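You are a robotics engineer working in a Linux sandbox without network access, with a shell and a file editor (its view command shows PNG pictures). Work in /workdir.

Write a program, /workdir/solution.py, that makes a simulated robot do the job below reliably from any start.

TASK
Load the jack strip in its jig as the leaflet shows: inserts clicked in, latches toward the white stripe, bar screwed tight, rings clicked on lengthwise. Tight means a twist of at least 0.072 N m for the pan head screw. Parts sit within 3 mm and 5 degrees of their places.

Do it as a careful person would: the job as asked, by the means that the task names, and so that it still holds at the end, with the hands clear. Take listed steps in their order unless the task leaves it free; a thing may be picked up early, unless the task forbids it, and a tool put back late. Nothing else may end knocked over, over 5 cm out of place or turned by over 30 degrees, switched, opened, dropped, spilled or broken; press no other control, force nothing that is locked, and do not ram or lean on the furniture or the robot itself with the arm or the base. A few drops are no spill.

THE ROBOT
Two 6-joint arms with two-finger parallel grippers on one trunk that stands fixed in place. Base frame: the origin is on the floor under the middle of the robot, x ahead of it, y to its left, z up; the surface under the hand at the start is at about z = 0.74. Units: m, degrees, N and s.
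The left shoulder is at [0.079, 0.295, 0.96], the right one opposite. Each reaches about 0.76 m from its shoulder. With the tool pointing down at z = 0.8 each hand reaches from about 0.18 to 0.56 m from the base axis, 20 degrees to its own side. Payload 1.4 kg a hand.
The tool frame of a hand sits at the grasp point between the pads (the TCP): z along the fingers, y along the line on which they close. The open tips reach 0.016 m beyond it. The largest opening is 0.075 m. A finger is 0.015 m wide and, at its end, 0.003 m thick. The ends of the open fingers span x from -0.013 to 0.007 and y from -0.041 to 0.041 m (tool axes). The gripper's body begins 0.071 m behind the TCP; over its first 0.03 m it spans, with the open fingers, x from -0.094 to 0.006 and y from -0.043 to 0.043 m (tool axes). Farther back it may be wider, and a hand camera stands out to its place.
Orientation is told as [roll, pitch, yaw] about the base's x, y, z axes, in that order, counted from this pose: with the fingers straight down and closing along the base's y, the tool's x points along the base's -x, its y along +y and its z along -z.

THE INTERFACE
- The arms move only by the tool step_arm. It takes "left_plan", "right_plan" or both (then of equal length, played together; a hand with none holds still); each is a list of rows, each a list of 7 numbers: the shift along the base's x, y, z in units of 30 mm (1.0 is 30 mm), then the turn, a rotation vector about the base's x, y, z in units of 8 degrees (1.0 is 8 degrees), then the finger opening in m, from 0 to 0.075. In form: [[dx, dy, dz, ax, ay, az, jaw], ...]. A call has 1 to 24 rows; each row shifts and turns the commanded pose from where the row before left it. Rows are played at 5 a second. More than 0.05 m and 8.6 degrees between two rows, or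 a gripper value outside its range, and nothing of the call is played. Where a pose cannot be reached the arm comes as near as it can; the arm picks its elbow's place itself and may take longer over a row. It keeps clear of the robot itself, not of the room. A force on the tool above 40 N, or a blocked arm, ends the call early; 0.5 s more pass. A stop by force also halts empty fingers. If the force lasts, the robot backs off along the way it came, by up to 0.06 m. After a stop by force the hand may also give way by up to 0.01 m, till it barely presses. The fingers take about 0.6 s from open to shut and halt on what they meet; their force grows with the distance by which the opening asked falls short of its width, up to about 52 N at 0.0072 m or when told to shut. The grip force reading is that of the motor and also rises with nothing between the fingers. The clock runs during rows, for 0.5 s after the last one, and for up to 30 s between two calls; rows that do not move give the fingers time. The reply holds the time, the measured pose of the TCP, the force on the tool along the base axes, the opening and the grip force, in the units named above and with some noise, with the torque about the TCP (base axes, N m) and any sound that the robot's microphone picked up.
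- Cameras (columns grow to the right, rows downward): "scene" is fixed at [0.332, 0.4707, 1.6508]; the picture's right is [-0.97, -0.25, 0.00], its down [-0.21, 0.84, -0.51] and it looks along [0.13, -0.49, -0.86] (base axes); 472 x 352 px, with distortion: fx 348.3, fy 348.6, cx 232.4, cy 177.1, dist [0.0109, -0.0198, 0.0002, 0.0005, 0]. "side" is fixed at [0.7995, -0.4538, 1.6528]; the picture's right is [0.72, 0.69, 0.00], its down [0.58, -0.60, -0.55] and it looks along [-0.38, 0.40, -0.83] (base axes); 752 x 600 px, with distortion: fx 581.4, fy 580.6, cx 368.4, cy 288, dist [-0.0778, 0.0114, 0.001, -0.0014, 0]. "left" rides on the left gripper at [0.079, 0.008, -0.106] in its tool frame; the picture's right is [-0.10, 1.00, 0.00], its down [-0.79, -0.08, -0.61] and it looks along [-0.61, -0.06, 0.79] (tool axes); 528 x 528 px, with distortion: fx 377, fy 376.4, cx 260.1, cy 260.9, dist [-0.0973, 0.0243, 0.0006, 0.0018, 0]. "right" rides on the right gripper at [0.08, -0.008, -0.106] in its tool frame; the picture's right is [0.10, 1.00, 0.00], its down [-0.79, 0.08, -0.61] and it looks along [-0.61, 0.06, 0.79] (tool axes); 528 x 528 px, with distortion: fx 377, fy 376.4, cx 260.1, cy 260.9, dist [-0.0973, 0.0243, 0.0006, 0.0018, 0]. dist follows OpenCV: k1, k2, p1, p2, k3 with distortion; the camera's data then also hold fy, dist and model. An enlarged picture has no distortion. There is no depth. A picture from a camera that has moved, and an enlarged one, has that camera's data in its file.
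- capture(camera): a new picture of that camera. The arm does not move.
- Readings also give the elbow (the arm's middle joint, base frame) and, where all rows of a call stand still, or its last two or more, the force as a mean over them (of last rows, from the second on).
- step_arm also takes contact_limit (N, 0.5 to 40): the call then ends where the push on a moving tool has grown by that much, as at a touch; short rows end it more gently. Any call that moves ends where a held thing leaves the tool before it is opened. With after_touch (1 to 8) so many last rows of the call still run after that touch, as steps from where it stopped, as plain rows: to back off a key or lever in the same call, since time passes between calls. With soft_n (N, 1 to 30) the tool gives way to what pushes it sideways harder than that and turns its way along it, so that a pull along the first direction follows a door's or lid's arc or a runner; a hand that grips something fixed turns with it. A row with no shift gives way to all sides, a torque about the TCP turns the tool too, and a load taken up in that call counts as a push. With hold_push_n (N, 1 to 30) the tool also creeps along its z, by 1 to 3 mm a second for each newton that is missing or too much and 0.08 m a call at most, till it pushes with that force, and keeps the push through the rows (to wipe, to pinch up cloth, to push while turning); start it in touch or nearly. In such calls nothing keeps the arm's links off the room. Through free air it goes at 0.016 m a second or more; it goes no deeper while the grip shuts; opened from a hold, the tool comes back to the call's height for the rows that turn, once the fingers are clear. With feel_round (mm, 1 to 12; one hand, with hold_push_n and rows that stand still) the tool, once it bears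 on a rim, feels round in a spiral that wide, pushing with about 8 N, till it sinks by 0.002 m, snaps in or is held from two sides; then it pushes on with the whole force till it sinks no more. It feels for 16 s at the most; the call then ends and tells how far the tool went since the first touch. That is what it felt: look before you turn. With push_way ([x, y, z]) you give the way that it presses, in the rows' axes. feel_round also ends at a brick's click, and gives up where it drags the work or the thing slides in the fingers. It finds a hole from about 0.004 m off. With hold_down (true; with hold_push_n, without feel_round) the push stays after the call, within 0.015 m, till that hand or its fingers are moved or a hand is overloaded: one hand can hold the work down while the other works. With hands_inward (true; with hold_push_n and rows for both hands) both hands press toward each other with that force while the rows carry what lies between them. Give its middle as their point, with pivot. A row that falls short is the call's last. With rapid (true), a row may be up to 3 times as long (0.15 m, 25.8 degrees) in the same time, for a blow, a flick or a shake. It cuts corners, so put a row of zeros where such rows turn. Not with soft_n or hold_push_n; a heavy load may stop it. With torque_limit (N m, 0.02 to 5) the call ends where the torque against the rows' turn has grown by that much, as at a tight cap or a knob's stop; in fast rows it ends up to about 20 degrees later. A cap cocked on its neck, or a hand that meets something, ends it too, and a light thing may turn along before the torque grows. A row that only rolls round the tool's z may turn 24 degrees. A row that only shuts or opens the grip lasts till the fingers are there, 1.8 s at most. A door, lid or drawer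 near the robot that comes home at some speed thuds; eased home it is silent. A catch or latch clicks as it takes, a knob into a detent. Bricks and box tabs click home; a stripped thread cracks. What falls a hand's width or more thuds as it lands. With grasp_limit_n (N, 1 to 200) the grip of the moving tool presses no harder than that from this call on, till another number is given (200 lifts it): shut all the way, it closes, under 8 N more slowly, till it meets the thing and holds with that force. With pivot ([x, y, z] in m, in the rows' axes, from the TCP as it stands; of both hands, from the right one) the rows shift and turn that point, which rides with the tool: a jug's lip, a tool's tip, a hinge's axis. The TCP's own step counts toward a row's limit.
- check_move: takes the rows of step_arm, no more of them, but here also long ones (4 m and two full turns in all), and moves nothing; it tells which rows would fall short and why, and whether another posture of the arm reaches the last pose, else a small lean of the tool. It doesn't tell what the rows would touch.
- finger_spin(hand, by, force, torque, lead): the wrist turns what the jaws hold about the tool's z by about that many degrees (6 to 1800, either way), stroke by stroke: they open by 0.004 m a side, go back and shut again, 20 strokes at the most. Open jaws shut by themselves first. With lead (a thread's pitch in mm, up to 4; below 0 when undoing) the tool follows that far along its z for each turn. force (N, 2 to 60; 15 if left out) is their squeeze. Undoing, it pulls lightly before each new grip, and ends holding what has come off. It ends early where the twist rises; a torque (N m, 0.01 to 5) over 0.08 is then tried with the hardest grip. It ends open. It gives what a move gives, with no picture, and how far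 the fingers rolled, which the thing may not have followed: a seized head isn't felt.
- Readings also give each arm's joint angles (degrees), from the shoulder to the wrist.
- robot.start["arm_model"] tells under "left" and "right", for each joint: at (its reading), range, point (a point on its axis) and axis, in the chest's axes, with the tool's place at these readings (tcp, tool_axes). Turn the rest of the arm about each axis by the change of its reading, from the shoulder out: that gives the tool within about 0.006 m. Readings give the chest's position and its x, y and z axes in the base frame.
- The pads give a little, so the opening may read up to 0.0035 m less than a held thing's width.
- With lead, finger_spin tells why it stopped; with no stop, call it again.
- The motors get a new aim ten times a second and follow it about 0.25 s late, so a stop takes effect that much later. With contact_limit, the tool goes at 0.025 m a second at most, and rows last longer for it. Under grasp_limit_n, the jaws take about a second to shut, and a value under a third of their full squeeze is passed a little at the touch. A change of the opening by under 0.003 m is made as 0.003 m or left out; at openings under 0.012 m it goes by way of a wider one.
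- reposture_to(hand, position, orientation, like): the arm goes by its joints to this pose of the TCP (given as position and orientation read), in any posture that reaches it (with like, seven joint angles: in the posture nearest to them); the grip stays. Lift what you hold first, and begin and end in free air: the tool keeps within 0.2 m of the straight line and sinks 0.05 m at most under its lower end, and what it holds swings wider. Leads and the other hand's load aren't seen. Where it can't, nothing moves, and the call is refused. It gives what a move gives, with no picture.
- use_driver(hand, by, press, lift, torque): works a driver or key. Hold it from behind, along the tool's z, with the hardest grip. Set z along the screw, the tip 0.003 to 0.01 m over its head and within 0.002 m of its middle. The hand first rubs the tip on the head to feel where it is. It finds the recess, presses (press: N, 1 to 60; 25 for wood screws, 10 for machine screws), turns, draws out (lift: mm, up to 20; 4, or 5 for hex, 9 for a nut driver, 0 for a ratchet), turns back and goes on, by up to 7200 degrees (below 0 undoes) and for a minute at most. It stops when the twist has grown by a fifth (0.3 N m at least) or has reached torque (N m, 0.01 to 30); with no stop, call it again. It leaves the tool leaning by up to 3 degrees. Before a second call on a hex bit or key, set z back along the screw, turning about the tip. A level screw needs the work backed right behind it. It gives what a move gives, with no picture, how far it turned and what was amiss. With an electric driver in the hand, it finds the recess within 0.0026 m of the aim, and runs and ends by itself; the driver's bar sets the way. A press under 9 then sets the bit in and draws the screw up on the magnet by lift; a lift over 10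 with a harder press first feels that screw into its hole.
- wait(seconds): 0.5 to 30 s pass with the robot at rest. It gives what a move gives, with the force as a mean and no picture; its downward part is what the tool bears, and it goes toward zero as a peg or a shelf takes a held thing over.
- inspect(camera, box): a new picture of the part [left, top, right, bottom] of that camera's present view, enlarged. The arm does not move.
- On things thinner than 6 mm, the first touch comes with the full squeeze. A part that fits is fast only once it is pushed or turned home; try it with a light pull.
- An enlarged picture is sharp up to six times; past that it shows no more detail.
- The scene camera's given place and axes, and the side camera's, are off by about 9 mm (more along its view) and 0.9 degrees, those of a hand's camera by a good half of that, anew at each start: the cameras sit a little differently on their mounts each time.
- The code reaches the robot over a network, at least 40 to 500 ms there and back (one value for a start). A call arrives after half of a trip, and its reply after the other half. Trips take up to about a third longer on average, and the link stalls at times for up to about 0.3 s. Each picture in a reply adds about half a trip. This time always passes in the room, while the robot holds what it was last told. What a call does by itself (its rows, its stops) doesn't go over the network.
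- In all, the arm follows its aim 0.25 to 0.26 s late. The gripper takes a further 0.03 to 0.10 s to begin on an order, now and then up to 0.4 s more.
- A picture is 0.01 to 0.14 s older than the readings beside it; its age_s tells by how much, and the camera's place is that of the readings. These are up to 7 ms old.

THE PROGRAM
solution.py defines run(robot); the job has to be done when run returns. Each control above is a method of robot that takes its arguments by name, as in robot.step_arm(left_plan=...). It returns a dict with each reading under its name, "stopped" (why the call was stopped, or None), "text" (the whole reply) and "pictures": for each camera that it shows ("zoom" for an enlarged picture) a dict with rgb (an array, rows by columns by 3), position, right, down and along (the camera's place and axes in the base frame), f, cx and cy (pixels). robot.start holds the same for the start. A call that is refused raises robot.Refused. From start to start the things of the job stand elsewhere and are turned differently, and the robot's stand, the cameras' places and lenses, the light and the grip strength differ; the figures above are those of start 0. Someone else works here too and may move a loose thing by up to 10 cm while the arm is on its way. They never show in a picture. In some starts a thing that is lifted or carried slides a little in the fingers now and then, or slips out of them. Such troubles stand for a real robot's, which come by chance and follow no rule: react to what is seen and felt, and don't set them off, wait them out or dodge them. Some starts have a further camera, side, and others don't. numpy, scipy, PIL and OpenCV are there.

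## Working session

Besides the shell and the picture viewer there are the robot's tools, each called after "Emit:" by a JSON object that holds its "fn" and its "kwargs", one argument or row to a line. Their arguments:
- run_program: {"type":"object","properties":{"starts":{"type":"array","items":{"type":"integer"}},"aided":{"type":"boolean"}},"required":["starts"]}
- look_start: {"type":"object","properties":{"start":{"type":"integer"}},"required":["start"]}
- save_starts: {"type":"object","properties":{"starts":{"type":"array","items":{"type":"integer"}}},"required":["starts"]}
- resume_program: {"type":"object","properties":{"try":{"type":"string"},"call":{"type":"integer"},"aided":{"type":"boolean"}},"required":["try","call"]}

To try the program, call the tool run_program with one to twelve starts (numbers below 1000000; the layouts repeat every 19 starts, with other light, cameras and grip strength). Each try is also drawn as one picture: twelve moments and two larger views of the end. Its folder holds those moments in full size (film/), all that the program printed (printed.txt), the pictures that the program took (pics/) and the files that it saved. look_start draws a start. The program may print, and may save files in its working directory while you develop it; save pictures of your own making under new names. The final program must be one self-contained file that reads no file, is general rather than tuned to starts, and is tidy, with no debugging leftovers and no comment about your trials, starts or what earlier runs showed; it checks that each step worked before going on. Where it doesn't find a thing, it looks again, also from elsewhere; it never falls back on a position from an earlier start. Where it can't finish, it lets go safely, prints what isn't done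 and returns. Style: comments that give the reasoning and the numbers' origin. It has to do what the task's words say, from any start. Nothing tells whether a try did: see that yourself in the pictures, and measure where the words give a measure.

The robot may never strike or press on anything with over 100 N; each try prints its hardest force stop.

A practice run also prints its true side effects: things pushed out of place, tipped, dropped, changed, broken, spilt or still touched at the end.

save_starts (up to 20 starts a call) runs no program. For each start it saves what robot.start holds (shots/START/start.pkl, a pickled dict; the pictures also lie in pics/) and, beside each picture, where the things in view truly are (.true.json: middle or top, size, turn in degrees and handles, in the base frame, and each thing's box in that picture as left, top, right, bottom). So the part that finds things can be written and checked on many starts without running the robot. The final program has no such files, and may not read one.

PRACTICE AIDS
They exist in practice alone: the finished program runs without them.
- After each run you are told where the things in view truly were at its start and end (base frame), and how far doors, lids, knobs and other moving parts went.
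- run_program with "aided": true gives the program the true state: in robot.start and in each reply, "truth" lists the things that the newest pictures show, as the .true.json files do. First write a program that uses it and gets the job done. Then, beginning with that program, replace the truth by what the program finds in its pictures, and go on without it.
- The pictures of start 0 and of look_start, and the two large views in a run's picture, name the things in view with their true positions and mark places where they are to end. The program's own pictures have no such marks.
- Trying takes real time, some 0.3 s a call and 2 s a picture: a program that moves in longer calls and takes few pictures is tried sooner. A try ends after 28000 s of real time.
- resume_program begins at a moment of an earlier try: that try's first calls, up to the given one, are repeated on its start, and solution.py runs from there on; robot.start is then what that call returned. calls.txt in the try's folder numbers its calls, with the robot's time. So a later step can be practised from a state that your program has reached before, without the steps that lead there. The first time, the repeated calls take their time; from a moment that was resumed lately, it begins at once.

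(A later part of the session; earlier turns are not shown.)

```bash
cd /workdir; cat src/85_hands.py src/90_job.py src/95_run.py
```

```text
# ---------------------------------------------------------------------------
# Handling: picking up, lining up, setting down
# ---------------------------------------------------------------------------

PAD_GIVE = 4.2 * MM  # the opening reads up to 3.5 mm less than a held thing's width
IN_HOLE = spread((0.4, 0.4, 1), (8, 8, 1))   # how loose a screw stands in a hole


def settled(picture, thing, guess, loose, others):
    """The best of several fits that start along the line on which a picture tells the least."""
    way = guess[:3, 1] if thing.kind == "bar" else unit(guess[:3, 3] - picture.eye)
    return max((Fit(picture, thing.shape, shift(*step * MM * way) @ guess, loose, others, (12, 6, 3))
                for step in (-4, -2, 0, 2, 4)), key=lambda fit: fit.score)


def leaning(picture, thing, guess, degrees, loose, others):
    """The best fit of a thing that may lean any way by some degrees and be 4 mm off."""
    steps = np.radians(np.linspace(-degrees, degrees, 5))
    guesses = [guess @ pose(turn([about_x, about_y, 0])) for about_x in steps for about_y in steps]
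    return best_fit(picture, thing.shape, guesses, picture.span(guess[:3, 3], 4 * MM), loose, others, tries=5)


def between_pads(picture, thing, tool, hold, others):
    """The likeliest fit of a thing that was last known to be held so."""
    guess, axes, round_ = tool @ hold, np.kron(np.eye(2), tool[:3, :3]), thing.kind == "screw"
    loose = axes @ np.diag(spread((2, 0.7, 2), 6 if round_ else (2, 4, 2)) ** 2) @ axes.T
    slid = slide(picture, thing.shape, guess, picture.span(guess[:3, 3], 8 * MM), others)[0]
    fits = [settled(picture, thing, start, loose, others) for start in (guess, slid)]
    if max(fit.score for fit in fits) < 0.55 and thing.kind != "bar":
        fits.append(leaning(picture, thing, guess, 14, loose, others))
    # Flat faces seldom swivel, and a false swivel of 14 degrees can gain 0.1 by hiding faint edges.
    per_radian = 0.1 if round_ else 0.5
    return max(fits, key=lambda fit: fit.score - per_radian * np.linalg.norm(gap(fit.frame, guess)[3:]))


class Hands(Bench):
    # --- close looks

    def close_up(self, arm, thing, extra):
        if thing is self.held:
            self.check_grip(arm)
            thing.frame = arm.tool @ self.hold
        return arm.look(thing.middle, thing.shape.size + extra)

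    def tie(self, arm, thing):
        """Ties the arm to the strip by a picture of what is round a thing. Returns that picture."""
        picture, shape = self.close_up(arm, thing, 0.06), self.strip.shape
        others, loose = self.others(self.strip), spread(3, 0.4)
        fit = Fit(picture, shape, np.eye(4), loose, others, (24, 10, 4))
        if fit.score < CLEAR:
            wider = best_fit(picture, shape, [np.eye(4)], picture.span(thing.middle, 8 * MM), loose, others)
            fit = max(fit, wider, key=lambda fit: fit.score)
        noted('tie', picture, 'strip', fit.frame, fit.score, others, moved=str(gap(fit.frame @ thing.frame, thing.frame)[:3] * 1e3))  #DEV
        if fit.score > 0.35:
            arm.anchor(fit.frame)
            picture.camera = inverse(fit.frame) @ picture.camera
            picture.blinds = [(shape, inverse(fit.frame) @ frame) for shape, frame in picture.blinds]
            numbered(arm, DEV['pics'][picture.number]['data'], picture)  #DEV
        return picture

    def spot_holder(self, arm, holder):
        """Measures a holder and what stands in it as one: together they tell their distance much better."""
        group = [thing for thing in self.things if holder in (thing, thing.base)]
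        whole = copy.copy(holder)
        whole.shape = Shape([Piece(carry(inverse(holder.frame) @ frame, piece.points) / MM, PAINTS[piece.paint])
                             for shape, frame in group for piece in shape.pieces])
        picture, others = self.close_up(arm, holder, 0.01), self.others(*group)
        guesses = [shift(*step * MM * unit(holder.middle - picture.eye)) @ holder.frame for step in range(-12, 13, 6)]
        fit = best_fit(picture, whole.shape, guesses, picture.span(holder.middle, 12 * MM), at_rest(6, 3), others)
        fit = settled(picture, whole, fit.frame, at_rest(4, 3), others)
        noted('holder', picture, holder.kind, fit.frame, fit.score, others, moved=str(gap(fit.frame, holder.frame) * U))  #DEV
        if convincing(fit, holder):
            change = fit.frame @ inverse(holder.frame)
            for thing in group:
                thing.frame = change @ thing.frame

    def spot(self, arm, thing):
        """Measures anew a thing that should be near where it is known to be. Tells whether it is."""
        others = self.others(thing)
        if thing.base not in (None, self.strip):
            self.spot_holder(arm, thing.base)
        picture = self.tie(arm, thing) if thing.base is self.strip else None
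        if picture is None or thing.kind == "screw":
            picture = self.close_up(arm, thing, 0.01 if thing.base else min(2 * thing.shape.size, 0.06))
        if thing.kind == "bar":
            fit = settled(picture, thing, thing.frame, spread((3, 3, 1), (1, 1, 1)), others)
        elif thing.kind == "screw" and thing.base:
            fit = leaning(picture, thing, thing.frame, 12, IN_HOLE, others)
        elif thing.base:
            fit = Fit(picture, thing.shape, thing.frame, spread(0.7, 2), others, (16, 8, 4))
        else:
            loose = at_rest(4, 10, thing.askew)
            fit = best_fit(picture, thing.shape, [thing.frame], picture.span(thing.middle, 15 * MM), loose, others)
            fit = settled(picture, thing, fit.frame, loose, others)
        noted('spot', picture, thing.kind, fit.frame, fit.score, self.others(thing), moved=str(gap(fit.frame, thing.frame) * U))  #DEV
        if convincing(fit, thing):
            thing.frame = fit.frame
            self.check_latch(picture, thing)
        return convincing(fit, thing)

    def spot_bar(self, arm, bar):
        """Only a view of both ends tells where the bar's middle is."""
        self.vantage(arm, bar.middle, 0.26, (heading(bar.frame) + 90) % 180 - 90)
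        picture = self.close_up(arm, bar, 0.06)
        guesses = [bar.frame @ shift(y=along * MM) for along in (-20, -10, 0, 10, 20)]
        fit = best_fit(picture, bar.shape, guesses, 20, at_rest(4, 3), self.others(bar), tries=5)
        noted('bar', picture, 'bar', fit.frame, fit.score, self.others(bar), moved=str(gap(fit.frame, bar.frame) * U))  #DEV
        if convincing(fit, bar):
            bar.frame = fit.frame

    def see_held(self, arm, picture=None):
        """Measures how the thing sits in the fingers: it may have slid or swivelled between the pads."""
        thing, others = self.held, self.others(self.held)
        if picture is None or thing.kind == "screw":
            picture = self.close_up(arm, thing, 0.02)
        tool = picture.camera @ inverse(arm.mount)
        fit = between_pads(picture, thing, tool, self.hold, others)
        noted('held', picture, thing.kind, fit.frame, fit.score, others, moved=str(gap(inverse(tool) @ fit.frame, self.hold) * U), at=str((inverse(tool) @ fit.frame)[:3, 3] * 1e3))  #DEV
        # The grip shows that it is there, so a faint fit will do if it lies where it was expected.
        if convincing(fit, thing) or np.linalg.norm(gap(fit.frame, tool @ self.hold)[:3]) < 10 * MM * fit.score:
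            hold = inverse(tool) @ fit.frame
            if thing.kind == "screw":   # a turn about its own axis means nothing
                hold = hold @ spin(Z, np.degrees(gap(self.hold, hold)[3:] @ hold[:3, 2]))
            self.hold = hold

    # --- picking up

    def read_latch(self, arm, insert):
        """The latch shows best from the insert's sides."""
        for side in (0, 180):
            self.vantage(arm, insert.middle, 0.17, (heading(insert.frame) + side + 270) % 360 - 180)
            self.spot(arm, insert)

    def hover(self, thing, route):
        """Brings the best hand over a thing and measures it from there. Returns the arm, the grip and its width."""
        for attempt in range(4):   # a close look may change the best grip
            cost, arm, tool, width = route.taking(thing.frame)
            log('take', thing.kind, cost, arm.side, width * 1e3, Rotation.from_matrix(tool[:3, :3] @ FINGERS_DOWN).as_euler('xyz', degrees=True).round())  #DEV
            if np.isinf(cost):
                raise Trouble("no hand can get a grip on it")
            grip = inverse(thing.frame) @ tool
            if thing.kind == "bar":
                self.spot_bar(arm, thing)
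                tool = thing.frame @ grip
            self.travel(arm, shift(z=HOVER) @ tool, jaw=width + 2 * ROOMY)
            if not self.spot(arm, thing):
                self.lose(thing, "it is no longer where it was seen")
            if thing.kind in INSERT_TOPS and thing.sure < 1.5 and not attempt:   # a clear look gives 3 to 5
                self.read_latch(arm, thing)
            elif np.linalg.norm(gap(thing.frame @ grip, tool)[3:]) < 0.3 and arm.reaches([thing.frame @ grip], 0):
                return arm, grip, width
        raise Trouble("it can't be made out well enough")

    def pick(self, thing, route):
        """Takes a thing and lifts it."""
        arm, grip, width = self.hover(thing, route)
        tool = thing.frame @ grip
        arm.move(shift(z=10 * MM) @ tool, pace=10)
        arm.correct(tool, pace=5)
        arm.settle(tool, (1.5, 0.8, 1.0) if thing.base else (2.0, 2.0, 1.5))
        if thing.kind == "screw" and thing.base:
            tool = self.centre_on_head(arm, thing, tool)
        log('at grip', gap(arm.tool, tool) * U)  #DEV
        if np.linalg.norm(gap(arm.tool, tool)[:3]) > 5 * MM:
            raise Trouble("something is in the fingers' way")
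        self.pinch(arm, width)
        log('gripped', gap(arm.tool, tool) * U)  #DEV
        if not width - PAD_GIVE < arm.opening < width + 2 * MM:
            raise Trouble("the grip missed it")
        thing.base = None
        self.held, self.width = thing, width
        self.hold = self.squeezed(inverse(arm.tool) @ thing.frame, inverse(grip))
        arm.move(shift(z=HOVER) @ tool, pace=6)
        self.see_held(arm)

    def centre_on_head(self, arm, screw, tool):
        """Jaws that shut 1 mm off its middle tip a screw by 7 degrees, and the joints' play is more than that."""
        for _ in range(3):
            picture = self.close_up(arm, screw, 0.01)
            fit = leaning(picture, screw, screw.frame, 12, IN_HOLE, self.others(screw))
            noted('head', picture, 'screw', fit.frame, fit.score, self.others(screw), at=str(carry(inverse(arm.tool) @ fit.frame, HEAD_MIDDLE) * 1e3), goal=str(carry(inverse(tool) @ fit.frame, HEAD_MIDDLE) * 1e3))  #DEV
            if convincing(fit, screw):
                tool = tool @ shift(y=carry(inverse(tool) @ fit.frame, HEAD_MIDDLE)[1])
            if abs(carry(inverse(tool), arm.tool[:3, 3])[1]) < 0.4 * MM:
                break
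            arm.settle(tool, (1.5, 0.4, 1.0))
        return tool

    def check_grip(self, arm):
        if self.held and arm.opening < self.width - PAD_GIVE:
            self.held.frame = arm.tool @ self.hold
            self.lose(self.held, "it slipped out of the fingers")

    def lose(self, thing, why):
        self.things.remove(thing)
        self.held, self.lost = None, thing
        raise Trouble(why)

    @staticmethod
    def pinch(arm, width):
        """Shuts the jaws on a width; on a small round thing more gently, by aiming only 5 mm inside it."""
        arm.grip(width - 5 * MM if width < 10 * MM else 0, rest=3)

    @staticmethod
    def squeezed(hold, planned):
        """The pads centre a thing and turn it flat between them; the rest of its offset stays."""
        return stepped(planned, gap(hold, planned) * (1, 0, 1, 0, 1, 0))

    # --- putting down

    def line_up(self, arm, goal, within, in_view):
        """Brings the held thing to a frame over the strip, by pictures that show both."""
        for _ in range(6):
            picture = self.tie(arm, self.held)
            if in_view:
                self.see_held(arm, picture)
            miss = gap(goal, arm.tool @ self.hold)
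            log('line_up miss', miss * U)  #DEV
            if (abs(miss) < within).all():
                return True
            arm.correct(goal @ inverse(self.hold), pace=8)
        return False

    def offer(self, arm, target, depth):
        """Holds the thing just over a place on the strip that it enters depth deep."""
        points = np.vstack([hand_cloud(arm, arm.opening), carry(self.hold, self.held.shape.cloud(3 * MM))])
        # The first look is from where even an error of 7 mm would touch nothing.
        high = max(6 * MM - self.ground().room([target @ inverse(self.hold)], points, [7])[0, 0], depth + 10 * MM)
        degrees = {"screw": 2.5, "bar": (0.6, 1.5, 0.4)}.get(self.held.kind, 0.8)
        arm.clicked = False
        self.travel(arm, shift(z=high) @ target @ inverse(self.hold))
        self.line_up(arm, shift(z=high) @ target, spread((1.2, 1.2, 3), degrees), True)
        arm.rise(depth + 4 * MM - high, pace=5)
        self.line_up(arm, shift(z=depth + 4 * MM) @ target, spread((0.8, 0.8, 2), degrees), self.held.kind not in INSERT_TOPS)

    def miss(self, arm, target):
        """How far the held thing is from its place on the strip."""
        self.tie(arm, self.held)
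        log('over', gap(arm.tool @ self.hold, target) * U)  #DEV
        return gap(arm.tool @ self.hold, target)

    def land(self, arm, target, depth):
        """Lowers the held thing onto its hole; aiming 5 mm below the rim presses with about 7 N. Returns the miss."""
        for _ in range(3):
            arm.rise(depth - 5 * MM - gap(arm.tool @ self.hold, target)[2], pace=2)
            miss = self.miss(arm, target)
            if miss[2] < depth + 0.8 * MM or arm.clicked:
                return miss
            if miss[2] > depth + 5 * MM:
                break
            # It can't rest above the rim. So the pictures erred where they tell the least: along the line of sight.
            frame = arm.tool @ self.hold
            sight = frame[:3, 3] - carry(arm.tool, arm.mount[:3, 3])
            self.hold = inverse(arm.tool) @ shift(*sight * (depth - miss[2]) / sight[2]) @ frame
            arm.rise(miss[2] - depth + 9 * MM, pace=3)
            self.line_up(arm, shift(z=depth + 4 * MM) @ target, spread((0.8, 0.8, 2), 2.5), False)
        raise Trouble("it landed on something")

    def lower(self, arm, target, depth, entered):
        """Lowers the held thing, and slides it toward its hole till the miss passes a test. Tells whether it did."""
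        miss = self.land(arm, target, depth)
        for _ in range(3):
            if arm.clicked or entered(miss):
                break
            arm.move(shift(z=-1.5 * MM) @ stepped(arm.aim, -miss * (1, 1, 0, 0, 0, 1)), pace=1)
            miss = self.miss(arm, target)
        return arm.clicked or entered(miss)

    def set_down(self, arm, target):
        tool = target @ inverse(self.hold)
        self.travel(arm, shift(z=15 * MM) @ tool)
        arm.correct(shift(z=5 * MM) @ tool, pace=10)
        arm.correct(shift(z=-4 * MM) @ tool, pace=3)   # the soft arm presses with about 1.4 N for each millimetre
        self.let_go(arm, ROOMY)

    def let_go(self, arm, spare):
        """Opens the jaws and lifts them clear."""
        if self.held:
            self.held.frame = arm.tool @ self.hold
        self.held = None
        tool = arm.tool
        arm.grip(arm.opening + MM + 2 * spare, rest=2)
        self.back_off(arm, tool)

    @staticmethod
    def back_off(arm, tool):
        arm.correct(shift(z=4 * MM) @ tool, pace=4)
        arm.correct(shift(z=HOVER) @ tool, pace=8)
        arm.reset_aim()


# ---------------------------------------------------------------------------
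# The job
# ---------------------------------------------------------------------------

RIM = (POCKET_FLOOR + 4) * MM           # the top of the pockets that take the bar's ends
HEAD = 9 * MM                           # the width of a screw's head
SEATED = (POCKET_FLOOR + BAR_TAB) * MM  # the underside of a screw's head once it bears on the bar


class Step:
    """One part to be put in: its kind, its frame when it is home, and how deep it goes into its hole."""

    def __init__(self, name, kind, seat, depth):
        self.name, self.kind, self.seat, self.depth = name, kind, seat, depth * MM


def leaflet():
    steps = [Step(f"the {colour} insert in port {port + 1}", colour, shift(0, PORTS[port] * MM, -NOSE * MM), NOSE)
             for colour in INSERT_ORDER for port in range(10) if LOADING[port] == colour]
    steps.append(Step("the bar", "bar", shift(z=POCKET_FLOOR * MM), 4))
    ends = (("left", 1), ("right", -1))
    steps += [Step(f"the {end} screw", "screw", shift(0, s * POST * MM, THREAD * MM), SEATED / MM - THREAD)
              for end, s in ends]
    peg = (POCKET_FLOOR + BAR_HEIGHT - RING_PEG) * MM
    return steps + [Step(f"the {end} ring", "ring", shift(0, s * RING_HOLE * MM, peg) @ spin(Z, 90), RING_PEG)
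                    for end, s in ends]


class Job(Hands):
    def install(self, step):
        """Does a step, and tries again where it goes wrong."""
        put_in = {"bar": self.lay_bar, "screw": self.start_screw}.get(step.kind, self.click_in)
        misses = 0
        for attempt in range(10):
            log('STEP', step.name, attempt)  #DEV
            try:
                if attempt:
                    self.recover()
                misses = misses + 1 if self.held else 0
                thing = self.held or self.choose(step.kind)
                if not thing:
                    break
                if step.kind != "screw" or thing.base is not self.strip:   # a started screw is never pulled at
                    target = self.fetch(thing, step.seat, regrip=misses % 4 == 3)
                    put_in(self.busy, thing, target, step.depth)
                if step.kind == "screw":
                    self.tighten(thing, shift(*step.seat[:2, 3]))
                thing.done = True
                return
            except Trouble as trouble:
                print(f"{step.name}: {trouble}")
                log('TROUBLE', trouble)  #DEV
        raise Trouble(f"gave up on {step.name}")

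    def recover(self):
        """Gets the hand clear. If it is empty, something may have moved or fallen, and is looked for."""
        if self.busy:
            with contextlib.suppress(Trouble):
                self.busy.grip(None, rest=2)
                self.check_grip(self.busy)
            if self.held:
                return self.back_off(self.busy, self.busy.tool)
            self.let_go(self.busy, SNUG)
        lost, self.lost = self.lost, None
        if not lost or lost.base not in (None, self.strip) or not self.search(lost.kind, self.circle(lost.middle)):
            self.survey()

    def choose(self, kind):
        """Places are filled from the left, so the leftmost part of a kind has the shortest way."""
        for _ in range(3):
            loose = [thing for thing in self.things if thing.kind == kind and not thing.done]
            if loose:
                return max(loose, key=lambda thing: (thing.base is self.strip, thing.frame[1, 3]))
            if not self.search(kind, self.sweep()):
                self.survey()
        print(f"no {kind} part is to be seen")

    def free_spot(self, ground):
        """The roomiest spot between the robot and the jig, where both hands reach."""
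        spots = [(x, y, TABLE_IN_BASE) for x in (0.34, 0.3, 0.38) for y in (0, 0.04, -0.04, 0.08, -0.08)]
        return shift(*ground.roomiest(carry(self.arms[0].stand, spots))[0, :2])

    def stops(self, thing, ground):
        """Frames in which a thing can be set down on its way."""
        if thing.kind in ("ring", "screw") and lean(thing.frame) < 45:   # upright, they would only fall over
            return []
        rests = resting(thing.kind)[:None if lean(thing.frame) > 45 else 1]   # a hand turns it 90 degrees at a time
        yaws = (0,) if thing.kind == "bar" else range(0, 360, 30)
        spot = self.free_spot(ground)
        return [spot @ spin(Z, yaw) @ rest for yaw in yaws for rest in rests]

    def stand_down(self):
        """Puts down what is in the hand, and takes both hands clear."""
        if self.held:
            with contextlib.suppress(Trouble):
                tool = self.busy.tool
                frame = self.free_spot(self.ground()) @ spin(Z, -yaw_of(tool)) @ pose(tool[:3, :3]) @ self.hold
                self.set_down(self.busy, shift(z=TABLE - carry(frame, self.held.shape.points)[:, 2].min()) @ frame)
        for arm in self.arms * 2:   # twice, in case a move is cut short
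            with contextlib.suppress(Trouble):
                self.park(arm)

    def fetch(self, thing, seat, regrip):
        """Gets a thing into a hand in a grip that can seat it. Returns the frame that it is to have there."""
        ground = self.ground(thing)
        route = Route(self.arms, ground, thing.kind, seat, self.stops(thing, ground))
        for _ in range(5):
            if not self.held:
                self.pick(thing, route)
            target, seated = route.leaving(self.busy, self.hold, self.width, 100 * regrip)
            if seated:
                return target
            self.set_down(self.busy, target)
            if regrip:   # it may not have gone in because it was the wrong way round
                thing.sure, regrip = 0.0, False
        raise Trouble("no grip will seat it")

    def release(self, arm, thing, target):
        """Lets go of a thing on the strip and measures how far it is from its place."""
        self.let_go(arm, ROOMY)
        thing.frame, thing.base = target, self.strip
        if thing.kind == "bar":
            self.vantage(arm, thing.middle, 0.26, 0)
        if not any(self.spot(viewer, thing) for viewer in itertools.chain([arm], self.circle(thing.middle))):
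            self.lose(thing, "it is not where it was let go")
        log('RELEASED', thing.kind, gap(thing.frame, target) * U, arm.clicked)  #DEV
        return gap(thing.frame, target)

    # --- inserts and rings

    def click_in(self, arm, thing, target, depth):
        def entered(miss):   # past the chamfer by more than pictures err
            return miss[2] < depth - 2.7 * MM

        self.offer(arm, target, depth)
        if not self.lower(arm, target, depth, entered):
            arm.rise(7 * MM, pace=2)
            arm.feel_in(28)
            if not arm.clicked and not entered(self.miss(arm, target)):
                raise Trouble("it missed its hole")
        relaxed = arm.aim
        for _ in range(6):   # each 5 mm adds about 7 N; a catch takes up to 25 N
            if arm.clicked or not arm.rise(-5 * MM, pace=2, rest=1):
                break
        arm.move(relaxed, pace=8)
        if not arm.clicked:
            raise Trouble("it did not click")
        self.let_go(arm, SNUG)   # no trial pull: the strip would only come out of its jig
        thing.frame, thing.base = target, self.strip

    # --- the bar

    def lay_bar(self, arm, bar, target, depth):
        self.offer(arm, target, depth)
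        if not self.lower(arm, target, depth, lambda miss: miss[2] < 1.3 * MM):   # with one end on a rim it is 2 mm
            raise Trouble("it missed its pockets")
        arm.rise(-3 * MM, pace=2)
        miss = self.release(arm, bar, target)
        # An end that lies on its pocket's rim is 4 mm too high and at least 1.8 mm to one side.
        if max(np.linalg.norm(miss[:3] + np.cross(miss[3:], s * POST * MM * Y)) for s in (-1, 1)) > 2.5 * MM:
            raise Trouble("an end is not down in its pocket")
        bar.frame = target

    # --- the screws

    def start_screw(self, arm, screw, target, depth):
        def entered(miss):   # the fingers may meet the pocket's rim first; a tip inside the countersink drops in
            return miss[2] < depth - 2.7 * MM or (miss[2] < depth and np.linalg.norm(miss[:2]) < 1.5 * MM)

        self.offer(arm, target, depth)
        if not self.lower(arm, target, depth, entered):
            raise Trouble("it missed its hole")
        arm.rise(-2 * MM, pace=2)
        self.release(arm, screw, target)

    def stroke_yaws(self, post):
        """The arm and the yaws, clockwise, of the longest stroke that an upright hand can make over a post.
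        The camera faces the strip's middle, so that the fingers' sloping backs stay clear of the bar."""
        yaws, strokes = np.sort(np.arange(25, 160, 5) * np.sign(post[1, 3]))[::-1], []
        for arm in self.arms:
            fine = [arm.reaches([over(post, yaw, RIM + rise) for rise in (0, 10 * MM)], 2) for yaw in yaws]
            strokes.append((arm, yaws[fine]))
        arm, yaws = max(strokes, key=lambda stroke: len(stroke[1]))
        if len(yaws) < 4:
            raise Trouble("no hand can turn it")
        return arm, yaws

    def swing(self, arm, post, yaw, tips):
        """Turns the open hand about a post."""
        way = [over(post, between, tips) for between in np.linspace(yaw_of(arm.tool), yaw, 8)]
        return arm.play(arm.postures(way)[0], jaw=HEAD + 2 * SNUG)

    def stroke(self, arm, post, yaws, tips, jaw, twist):
        """Turns the open hand back, pinches the head with the pads' ends at a height, turns it clockwise till
        it resists with a twist, and opens again. Returns "turned", "resisted", "empty" or "failed"."""
        if not self.swing(arm, post, yaws[0], tips + 2.5 * MM):
            return "failed"
        start = over(post, yaws[0], tips)
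        arm.settle(start, (2, 1.5, 0.6), 5)
        log('stroke', gap(arm.tool, start) * U, tips * 1e3)  #DEV
        if np.linalg.norm(gap(arm.tool, start)[:3]) > 3.5 * MM:
            return "failed"
        smooth = arm.grip(jaw, rest=3)
        if arm.opening > HEAD - PAD_GIVE:
            smooth &= arm.play(arm.postures([over(post, yaw, tips) for yaw in yaws[1:]])[0], torque_limit=twist)
        log('turned', gap(arm.tool, over(post, yaws[-1], tips)) * U)  #DEV
        gripped, resisted = arm.opening > HEAD - PAD_GIVE, "torque" in (arm.reply["stopped"] or "")
        smooth &= arm.grip(HEAD + 2 * SNUG, rest=2)
        return "empty" if not gripped else "resisted" if resisted else "turned" if smooth else "failed"

    def measure_head(self, arm, screw, post, yaw):
        """Lifts the hand clear and measures how high the screw stands. Tells whether it was seen."""
        clear = over(post, yaw, RIM + 14 * MM)
        way = gap(clear, arm.tool)
        if self.busy is arm and np.linalg.norm(way[:2]) < 20 * MM and lean(arm.tool) > 174:
            arm.correct(shift(z=way[2]) @ arm.tool, pace=5)
            self.swing(arm, post, yaw, RIM + 14 * MM)
        else:
            self.travel(arm, clear, jaw=HEAD + 2 * SNUG)
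        arm.reset_aim()
        seen = self.spot(arm, screw)
        screw.frame = shift(z=np.clip(screw.frame[2, 3], SEATED - SCREW_SHANK * MM, THREAD * MM)) @ post
        log('NECK', screw.frame[2, 3] * 1e3 + SCREW_SHANK)  #DEV
        return seen

    def tighten(self, screw, post):
        """The leaflet shows no tool, and the fingers can twist a head with about 0.16 N m before they slip."""
        arm, yaws = self.stroke_yaws(post)
        crosswise = yaws[abs(abs(yaws) - 90).argmin()]
        turned, stops, result = 0, 0, None
        for _ in range(30):
            if not self.measure_head(arm, screw, post, crosswise) and result == "empty" and turned < 720:
                self.lose(screw, "it fell out of its hole")
            neck = screw.frame[2, 3] + SCREW_SHANK * MM
            tips = max(neck - MM, RIM + 0.6 * MM)
            arm.correct(over(post, crosswise, tips + 3 * MM), pace=4)
            for _ in range(5):
                # The grip is gentle till the thread has caught. Tight is 0.072 N m; the third twist adds a margin.
                result = self.stroke(arm, post, yaws, tips, HEAD - 5 * MM if turned < 360 and not stops else 0,
                                     0.09 if stops < 2 else 0.12)
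                log('RESULT', result)  #DEV
                if result != "turned":
                    break
                turned, stops = turned + yaws[0] - yaws[-1], 0
            # One stop may be a finger that caught on the rim; three running, with the head down, are the screw.
            stops += result == "resisted"
            if stops >= 3 and neck < SEATED + 2.2 * MM:
                return self.back_off(arm, arm.tool)
            if turned > 4000:   # 5.5 mm at a pitch of 0.8 mm take 2500 degrees
                break
        raise Trouble("it does not get tight")


def over(post, yaw, tips):
    """The frame of an upright hand whose pads end at a height over a post."""
    return shift(z=tips + PAD * MM) @ post @ facing(yaw, 0)


def run(robot):
    robot = Recorder(robot)  #DEV
    job, steps = Job(robot), leaflet()
    try:
        job.calibrate()
        job.survey()
        while steps:
            job.install(steps[0])
            steps.pop(0)
    except Trouble as trouble:
        print(trouble)
    finally:
        job.stand_down()
        robot.save()  #DEV
    print("Not done: " + ", ".join(step.name for step in steps) if steps else "All done.")
```

```bash
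cd /workdir; cat src/50_arm.py src/80_plans.py src/60_ground.py
```

```text
# ---------------------------------------------------------------------------
# The arms. The world's frame is the strip's: each arm learns from pictures of
# the strip where it stands and how far its readings are off.
# ---------------------------------------------------------------------------

TABLE = -28 * MM                # the jig holds the plate this far above the table
TABLE_IN_BASE = 0.74            # from the robot's description
JOINTS = [0, 1, 3, 4, 5, 6]     # the third of the seven angles belongs to no joint
ROW_UNITS = spread(30, 8)
LAG = spread((9, 9, 13), 2)     # a tool that trails its aim by more is held up by something


class Trouble(Exception):
    """A step did not work."""


def squared(frame):
    """A frame whose axes were given with few digits, made square again."""
    return pose(turn(turn_vector(frame[:3, :3])), frame[:3, 3])


def camera_frame(data):
    return squared(pose(np.array([data["right"], data["down"], data["along"]]).T, data["position"]))


class Chain:
    """An arm's joints as the robot describes them. Works on stacks of postures and frames."""

    def __init__(self, start, side):
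        model = start["arm_model"][side]
        chest = pose(np.array(start["chest axes"]).T, start["chest position"])
        self.zero = np.radians(model["at"])[JOINTS]
        self.limits = np.radians(model["range"])[JOINTS].T
        self.limits[0, 2] = np.radians(29)   # with a straighter elbow the arm shakes by a centimetre
        self.tool = squared(chest @ pose(np.array(model["tool_axes"]).T, model["tcp"]))
        self.points = carry(chest, model["point"])[JOINTS]
        self.axes = unit(np.array(model["axis"])[JOINTS] @ chest[:3, :3].T)
        self.twists = np.zeros((6, 4, 4))
        self.twists[:, :3, :3] = np.cross(np.eye(3), self.axes[:, None])
        self.twists[:, :3, 3] = np.cross(self.points, self.axes)

    def forward(self, angles):
        """The tool's frames and their Jacobians."""
        frames, axes, points = np.tile(np.eye(4), (len(angles), 1, 1)), [], []
        for twist, axis, point, angle in zip(self.twists, self.axes, self.points, (angles - self.zero).T):
            axes.append(frames[:, :3, :3] @ axis)
            points.append(frames[:, :3, :3] @ point + frames[:, :3, 3])
            angle = angle[:, None, None]
            frames = frames @ (np.eye(4) + np.sin(angle) * twist + (1 - np.cos(angle)) * (twist @ twist))
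        frames = frames @ self.tool
        columns = np.concatenate([np.cross(axes, frames[:, :3, 3] - np.array(points)), axes], -1)
        return frames, np.moveaxis(columns, 0, -1)

    def solve(self, goals, limits):
        """The postures within limits that come nearest to the goals, and whether they reach them."""
        angles = np.tile(np.radians([0.0, 30, 80, 60, 90, 0]), (len(goals), 1))   # hand down, elbow up
        scale = np.array([1, 1, 1, 0.2, 0.2, 0.2])   # a radian counts as the hand's length
        open_ = np.arange(len(goals))
        for _ in range(24):
            if not len(open_):
                break
            now = angles[open_]
            frames, jacobians = self.forward(now)
            misses = (gap(goals[open_], frames) * scale)[..., None]
            slopes = np.swapaxes(jacobians, 1, 2) * scale
            # Damping that grows with the miss keeps the search calm where a goal is out of reach.
            damping = (1e-5 + 0.05 * (misses ** 2).sum(1, keepdims=True)) * np.eye(6)
            for _ in range(2):   # the second time without the joints that would pass their limits
                steps = np.linalg.solve(slopes @ np.swapaxes(slopes, 1, 2) + damping, slopes @ misses)[..., 0]
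                slopes *= np.where(steps > 0, now < limits[1], now > limits[0])[..., None]
            steps *= np.minimum(1, 0.5 / (np.abs(steps).max(1, keepdims=True) + 1e-12))
            angles[open_] = np.clip(now + steps, *limits)
            open_ = open_[np.linalg.norm(misses, axis=(1, 2)) > 0.03 * MM]
        return angles, ~np.isin(np.arange(len(goals)), open_)


class Arm:
    # What is unknown about an arm, with the spread that each part was seen to have: the
    # strip's pose in the base frame, the zeros of the joints, and the camera's seat on the hand.
    DOUBTS = np.r_[spread((1000, 1000, 10), (0.4, 0.4, 1000)),
                   np.radians([0.5, 0.5, 0.5, 4, 2, 3]), spread(5, 0.4)]

    def __init__(self, robot, side):
        self.robot, self.side = robot, side
        self.outward = 1 if side == "left" else -1
        self.chain = Chain(robot.start, side)
        self._note(robot.start)
        self.command, self.jaw = self.reading, WIDE_OPEN
        self.clicked = False
        self.lens = robot.start["pictures"][side]
        self.given_mount = inverse(self.reading) @ camera_frame(self.lens)
        self.sightings, self.finger_sighting = [], None
        self.expected = np.r_[0, 0, TABLE_IN_BASE - TABLE, np.zeros(15)]
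        self._assume(self.expected)

    # --- where the hand truly is

    def _assume(self, errors):
        self.errors = errors
        self.stand = inverse(stepped(pose(turn(errors[5] * Z)), np.r_[errors[:5], 0]))
        self.offsets = errors[6:12]
        self.mount = stepped(self.given_mount, errors[12:])

    def _angles(self, read_frame):
        return self.chain.solve(read_frame[None], self.chain.limits + [[-0.3], [0.3]])[0][0]   # soft joints overshoot

    def placed(self, angles):
        """The true tool frames for postures as the motors read them."""
        return self.stand @ self.chain.forward(angles + self.offsets)[0]

    def postures(self, frames):
        """Motor angles for true tool frames, and the degrees left to the nearest limit (below 0: no way)."""
        angles, reached = self.chain.solve(inverse(self.stand) @ np.array(frames), self.chain.limits + self.offsets)
        angles = angles - self.offsets
        slack = np.minimum(angles - self.chain.limits[0], self.chain.limits[1] - angles).min(1)
        return angles, np.where(reached, np.degrees(slack), -90)

    def reaches(self, frames, slack):
        return (self.postures(frames)[1] > slack).all()

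    @property
    def tool(self):
        return self.placed(self._angles(self.reading)[None])[0]

    @property
    def aim(self):
        """Where the tool would be if the soft joints followed their command exactly."""
        return self.placed(self._angles(self.command)[None])[0]

    def anchor(self, error=None):
        """Takes out an error that a picture has shown at this posture; with none, goes back to the calibration."""
        if error is None:
            self._assume(self.errors)
        else:
            self.stand = inverse(error) @ self.stand

    def learn_fingers(self, picture, fit):
        self.finger_sighting = inverse(picture.camera) @ fit.frame
        self._calibrate()

    def learn_strip(self, picture, fit):
        # Play in the joints leaves about 0.7 mm and 0.13 degrees that no calibration explains.
        covariance = np.linalg.inv(fit.weight + np.eye(6)) + np.diag(spread(0.7, 0.13) ** 2)
        self.sightings.append((self._angles(self.reading), inverse(picture.camera) @ fit.frame,
                               np.linalg.inv(np.linalg.cholesky(covariance))))
        if len(self.sightings) == 1:
            strip = inverse(self.stand) @ fit.frame
            self.errors = np.r_[strip[:3, 3], 0, 0, np.arctan2(strip[1, 0], strip[0, 0]), self.errors[6:]]
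        self._calibrate()

    def _calibrate(self):
        def misses(errors):
            self._assume(errors)
            parts = [(errors - self.expected) / self.DOUBTS]
            if self.finger_sighting is not None:   # the fingers are fitted to about 0.3 mm
                parts.append((self.mount @ self.finger_sighting)[:3, 3] / (0.3 * MM))
            if self.sightings:
                angles, strips, scales = map(np.array, zip(*self.sightings))
                parts.append(scales @ gap(self.placed(angles) @ self.mount @ strips, np.eye(4))[..., None])
            return np.concatenate([part.ravel() for part in parts])

        self._assume(least_squares(misses, self.errors, loss="soft_l1", f_scale=2, max_nfev=40).x)
        log('calib', self.side, len(self.sightings), self.errors[:6] * U, np.degrees(self.offsets), self.errors[12:] * U, 'worst', np.abs(misses(self.errors)).max().round(1))  #DEV

    # --- moving

    def _note(self, reply):
        rotation = Rotation.from_euler("xyz", reply[f"{self.side}_orientation"], degrees=True).as_matrix()
        self.reading = pose(rotation @ FINGERS_DOWN, reply[f"{self.side}_position"])
        self.opening = reply[f"{self.side}_opening"]
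        self.force = np.array(reply[f"{self.side}_contact_force"])
        self.reply = reply

    def play(self, angles, jaw=None, pace=40, rest=0, **options):
        """Moves through postures, at most pace mm a row. Tells whether it got to the end."""
        self.jaw = self.jaw if jaw is None else float(np.clip(jaw, 0, WIDE_OPEN))
        rows = []
        for frame in self.chain.forward(np.clip(angles, *self.chain.limits))[0]:
            step = gap(frame, self.command)
            count = int(max(np.linalg.norm(step[:3]) / (pace * MM), np.linalg.norm(step[3:] / ROW_UNITS[3:]))) + 1
            rows += [[*(step / count / ROW_UNITS).tolist(), self.jaw]] * count
            self.command = frame
        rows += [[0.0] * 6 + [self.jaw]] * rest
        for first in range(0, len(rows), 24):
            self._note(self.robot.step_arm(**{f"{self.side}_plan": rows[first:first + 24]}, **options))
            self.clicked |= "snap" in self.reply["text"]
            trace(self, len(rows), options)  #DEV
            if self.reply["stopped"] or "out of reach" in self.reply["text"]:
                self.command = self.reading   # a call that ends early leaves the command where the tool is
                return False
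        return True

    def move(self, frame, **options):
        """Aims the tool at a true frame, along a straight line."""
        return self.play(self.postures([frame])[0], **options)

    def correct(self, frame, **options):
        """Changes the aim by what the tool lacks to a frame. Joints that stick and slip overshoot
        small steps by about as much again, so the first 2 mm and 0.6 degrees count half."""
        miss = gap(frame, self.tool)
        aim = stepped(self.aim, miss - np.clip(miss, -spread(2, 0.6), spread(2, 0.6)) / 2)
        return self.move(stepped(frame, np.clip(gap(aim, frame), -LAG, LAG)), **options)

    def settle(self, frame, within, tries=6):
        """Corrects till the tool is within so many millimetres of a frame, along its own axes."""
        for _ in range(tries):
            if (abs(carry(inverse(frame), self.tool[:3, 3])) < np.multiply(within, MM)).all():
                break
            self.correct(frame, pace=5)

    def rise(self, height, **options):
        return self.move(shift(z=height) @ self.aim, **options)

    def feel_in(self, force):
        """Feels round for a hole below and pushes home. The robot then leaves its command where the
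        tool has got to, or, if it found nothing, 5 mm lower."""
        unfinished = self.move(self.aim, rest=10, hold_push_n=force, push_way=[0, 0, -1], feel_round=3)
        self.command = shift(z=-5 * MM * unfinished) @ self.reading

    def reset_aim(self):
        """Rows only add to the robot's command; this sets it. For use in free air."""
        position, orientation, like = (self.reply[f"{self.side}_{name}"]
                                       for name in ("position", "orientation", "joint angles"))
        self._note(self.reply)
        with contextlib.suppress(self.robot.Refused):   # at the very end of its reach the old command has to do
            reply = self.robot.reposture_to(hand=self.side, position=position, orientation=orientation, like=like)
            self.command = self.reading
            self._note(reply)
            trace(self, 0, 'reset')  #DEV

    def grip(self, jaw, **options):
        return self.move(self.aim, jaw=jaw, **options)

    # --- looking

    def look(self, point=None, width=None, past_fingers=True):
        """A picture about width metres wide at a point, or of the whole view."""
        box = [0, 0, *(np.array(self.lens["rgb"].shape[1::-1]) - 1)]
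        if point is not None:
            seen = carry(inverse(self.tool @ self.mount), point)
            flat = seen[:2] / seen[2]
            flat *= 1 + self.lens["dist"][0] * min(flat @ flat, 1)
            half = np.clip(width / seen[2] * self.lens["f"], box[2] / 6, box[2]) / 2   # sharp up to six times
            middle = np.clip(flat * self.lens["f"] + (self.lens["cx"], self.lens["cy"]), half, np.array(box[2:]) - half)
            box = [*(middle - half), *(middle + half)]
        data = self.robot.inspect(camera=self.side, box=[int(round(edge)) for edge in box])["pictures"]["zoom"]
        self.reading = camera_frame(data) @ inverse(self.given_mount)   # the arm may have crept since
        tool = self.tool
        blinds = [(make_hand(self.opening), tool)] if past_fingers else []
        return numbered(self, data, Picture(data, tool @ self.mount, blinds))  #DEV
        return Picture(data, tool @ self.mount, blinds)


# ---------------------------------------------------------------------------
# Planning: which hand takes a thing, how, and where it sets it down
# ---------------------------------------------------------------------------

HOVER = 25 * MM   # a hand takes its close looks from this far above where it grips or lets go
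REGRIP = 8.0      # what setting a thing down on its way costs, in the units of Grips.costs


def grip_sites(kind):
    """A point of the thing, the hand's yaws, the width there, the point's x and z in the tool's frame, a cost."""
    if kind == "bar":   # held anywhere but at its middle, it droops
        return [((0, 0, 7), (90,), 16.1, (0, 12), 0)]
    if kind == "ring":
        return [((0, 0, 30), (0,), 12, (0, 10), 0), ((0, 0, 22), (90,), 30, (0, 12), 4)]
    if kind == "screw":   # the jaws spit out a head that is less than 3 mm inside the pads' edges
        places = ((0, 10), 0), ((2.5, 11.2), 1), ((-3, 11.2), 1), ((0, 12), 4), ((3.3, 12.4), 7), ((-4, 12.4), 7)
        return [((0, 0, SCREW_SHANK + 2), (0,), 9, place, cost) for place, cost in places]
    if kind == "white":
        return [((0, 0, 28.5), (0, 90, 180, -90), 9.4, (0, 12), 1),
                ((0, 0, 15), (90, -90), 21, (0, 12), 0), ((0, 0, 15), (0, 180), 16.4, (0, 12), 0)]
    top = INSERT_TOPS[kind]
    return [((0, 0, top - 5), (90, -90), 21, (0, 12), 0), ((0, 0, top - 8), (0, 180), 16.4, (0, 12), 0)]


class Grips:
    """All the ways in which a hand can hold one kind of thing."""

    def __init__(self, kind):
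        ways = [(shift(*np.multiply(point, MM)) @ facing(yaw, tilt) @ shift(-x * MM, 0, -z * MM), width * MM, cost)
                for point, yaws, width, (x, z), cost in grip_sites(kind) for yaw in yaws for tilt in range(-180, 180, 5)]
        self.frames, self.widths, self.dislikes = map(np.array, zip(*ways))
        self.alike = np.array([spin(Z, yaw) for yaw in range(0, 360, {"bar": 180, "ring": 180, "screw": 15}.get(kind, 360))])

    def only(self, frame, width):
        """The one grip in which the thing is held now."""
        grips = copy.copy(self)
        grips.frames, grips.widths, grips.dislikes = frame[None], np.array([width]), np.zeros(1)
        return grips

    def costs(self, arm, ground, frames, spare):
        """For each frame of the thing and each grip: the cost, and the tool's frame. The jaws open spare a side."""
        tools = np.array(frames)[:, None, None] @ self.alike @ self.frames[:, None]
        lean = np.degrees(np.arccos(np.clip(-tools[..., 2, 2], -1, 1)))
        costs = np.where((lean < 62) & (abs(tools[..., 2, 1]) < 0.35), (lean / 30) ** 2, np.inf)
        costs += 30 * abs(tools[..., 2, 1])
        # From low down the camera sees glare, and tells distances along the bench badly.
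        elevation = np.degrees(np.arcsin(tools[..., 2, :3] @ unit(arm.mount[:3, 3])))
        costs += (np.maximum(25 - elevation, 0) / 7) ** 2
        for rise in (0, HOVER):
            open_ = np.isfinite(costs)
            if open_.any():
                slack = arm.postures(shift(z=rise) @ tools[open_])[1]
                costs[open_] += np.where(slack > 1, (np.maximum(12 - slack, 0) / 6) ** 2, np.inf)
        for width in np.unique(self.widths):
            open_ = np.isfinite(costs) & (self.widths == width)[:, None]
            if open_.any():
                rooms = ground.room(tools[open_], hand_cloud(arm, width + MM, width + 2 * spare), [0, 2, 5]) / MM
                costs[open_] += np.where(rooms[0] > -4, (2, 0.4, 0.15) @ np.clip(-rooms, 0, 8), np.inf)
        best = costs.argmin(-1)
        return costs.min(-1), np.take_along_axis(tools, best[..., None, None, None], 2)[:, :, 0]


GRIPS = {kind: Grips(kind) for kind in (*INSERT_TOPS, "bar", "ring", "screw")}
ROOMY, SNUG = 6 * MM, 3 * MM   # how far each jaw stands off a thing on the table, and in the strip


class Route:
    """The cheapest way to get a thing to its seat, if need be by way of stops where it is gripped anew."""

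    def __init__(self, arms, ground, kind, seat, stops):
        self.arms, self.ground, self.grips = arms, ground, GRIPS[kind]
        self.seat, self.stops = seat, list(stops)
        seating = [self.grips.costs(arm, ground, [seat], SNUG)[0][0] for arm in arms]
        self.onward = 2 * np.array(seating) + self.grips.dislikes   # by arm and grip; the seat matters most
        if self.stops:
            stopping = np.stack([self.grips.costs(arm, ground, stops, ROOMY)[0] for arm in arms], 1)
            for _ in range(3):
                self.from_stops = (stopping + self.onward).min((1, 2)) + REGRIP
                by_stops = (stopping + self.from_stops[:, None, None]).min(0) + self.grips.dislikes
                self.onward = np.minimum(self.onward, by_stops)

    def taking(self, frame):
        """Cost, arm, tool frame and width of the best grip on the thing where it lies."""
        choices = []
        for arm, onward in zip(self.arms, self.onward):
            costs, tools = self.grips.costs(arm, self.ground, [frame], ROOMY)
            costs = costs[0] + onward
            choices.append((costs.min(), arm, tools[0, costs.argmin()], self.grips.widths[costs.argmin()]))
        return min(choices, key=lambda choice: choice[0])

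    def leaving(self, arm, hold, width, doubt=0):
        """Where a thing that is held so goes next, and whether that is its seat, which costs doubt more."""
        grips = self.grips.only(inverse(hold), width)
        costs, tools = grips.costs(arm, self.ground, [self.seat], SNUG)
        choices = [(2 * costs[0, 0] + doubt, tools[0, 0] @ hold, True)]
        if self.stops:
            costs, tools = grips.costs(arm, self.ground, self.stops, ROOMY)
            costs = costs[:, 0] + np.minimum(self.from_stops, 1000)
            choices.append((costs.min(), tools[costs.argmin(), 0] @ hold, False))
        log('leaving', [c[0] for c in choices])  #DEV
        cost, target, seated = min(choices, key=lambda choice: choice[0])
        if np.isinf(cost):
            raise Trouble("there is no way to set it down")
        return target, seated


# ---------------------------------------------------------------------------
# Room to move: a map of how high things stand
# ---------------------------------------------------------------------------

class Thing:
    def __init__(self, kind, frame):
        self.kind, self.shape, self.frame = kind, SHAPES[kind], frame
        self.base = None      # the strip or holder that it sits in
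        self.sure = 0.0       # evidence that an insert's latch is on the side that its frame says
        self.askew = False    # it leans on something
        self.done = False

    def __iter__(self):
        return iter((self.shape, self.frame))

    @property
    def middle(self):
        return carry(self.frame, self.shape.middle)


class Ground:
    """The height of what stands on the bench, in cells of a millimetre."""

    CORNER, CELLS = np.array([-0.35, -0.6]), (650, 1200)

    def __init__(self, things, clutter=None):
        self.heights = np.full(self.CELLS, TABLE, np.float32)
        if clutter is not None:
            self.heights[clutter] += 32 * MM   # as thick as a screwdriver's handle
        pieces = [carry(frame, piece.points) for shape, frame in things for piece in shape.pieces]
        known = np.full(self.CELLS, TABLE, np.float32)
        for corners in sorted(pieces, key=lambda corners: corners[:, 2].max()):
            cv2.fillConvexPoly(known, cv2.convexHull(np.stack(self.cells(corners)[::-1], -1)), corners[:, 2].max())
        self.heights = np.maximum(self.heights, known)
        self.widened = {}

    @classmethod
    def cells(cls, points):
        cells = np.clip(((points[..., :2] - cls.CORNER) / MM).round(), 0, np.array(cls.CELLS) - 1).astype(np.int32)
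        return cells[..., 0], cells[..., 1]

    def within(self, margin):
        """The greatest height within margin millimetres of each cell."""
        if margin not in self.widened:
            disc = cv2.getStructuringElement(cv2.MORPH_ELLIPSE, (2 * margin + 1,) * 2)
            self.widened[margin] = cv2.dilate(self.heights, disc)
        return self.widened[margin]

    def room(self, frames, points, margins):
        """For each margin (mm) and frame: how far the points, carried by it, stay above what is near."""
        rooms = []
        for batch in np.array_split(np.asarray(frames, np.float32), len(frames) // 200 + 1):
            carried = points.astype(np.float32) @ np.swapaxes(batch[:, :3, :3], 1, 2) + batch[:, None, :3, 3]
            cells = self.cells(carried)
            rooms.append([(carried[..., 2] - self.within(margin)[cells]).min(1) for margin in margins])
        return np.hstack(rooms)

    def roomiest(self, spots):
        """Of some spots, those farthest from anything first."""
        free = cv2.distanceTransform((self.heights < TABLE + MM).astype(np.uint8), cv2.DIST_L2, 3)
        return spots[np.argsort(-np.minimum(free[self.cells(spots)], 80), kind="stable")]


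def hand_cloud(arm, *openings):
    """Points on the fingers at these openings, on the gripper's body and on the camera."""
    points = [Shape([Piece(block((-94, 6), (-45, 45), (-101, -50)), "black")]).cloud(12 * MM),
              carry(arm.mount, block((-15, 15), (-15, 15), (-25, 5)) * MM)]
    for opening in openings:
        pieces, half = finger_pieces(opening + 1.5 * MM, "black"), opening / MM / 2
        pads = [Piece(block((-8, 7), (s * half, s * (half + 3)), (8, PAD)), "black") for s in (-1, 1)]
        points += [Shape(pads + pieces[:2]).cloud(2.5 * MM), Shape(pieces[2:]).cloud(7 * MM)]
    points = np.vstack(points)
    return points[np.unique((points / MM).round(), axis=0, return_index=True)[1]]


def yaw_of(tool):
    return heading(tool @ pose(FINGERS_DOWN))


def facing(yaw, tilt):
    """The tool's frame at orientation [0, tilt, yaw]. A tilt below 0 lowers the camera."""
    return spin(Z, yaw) @ spin(Y, tilt) @ pose(FINGERS_DOWN)
```

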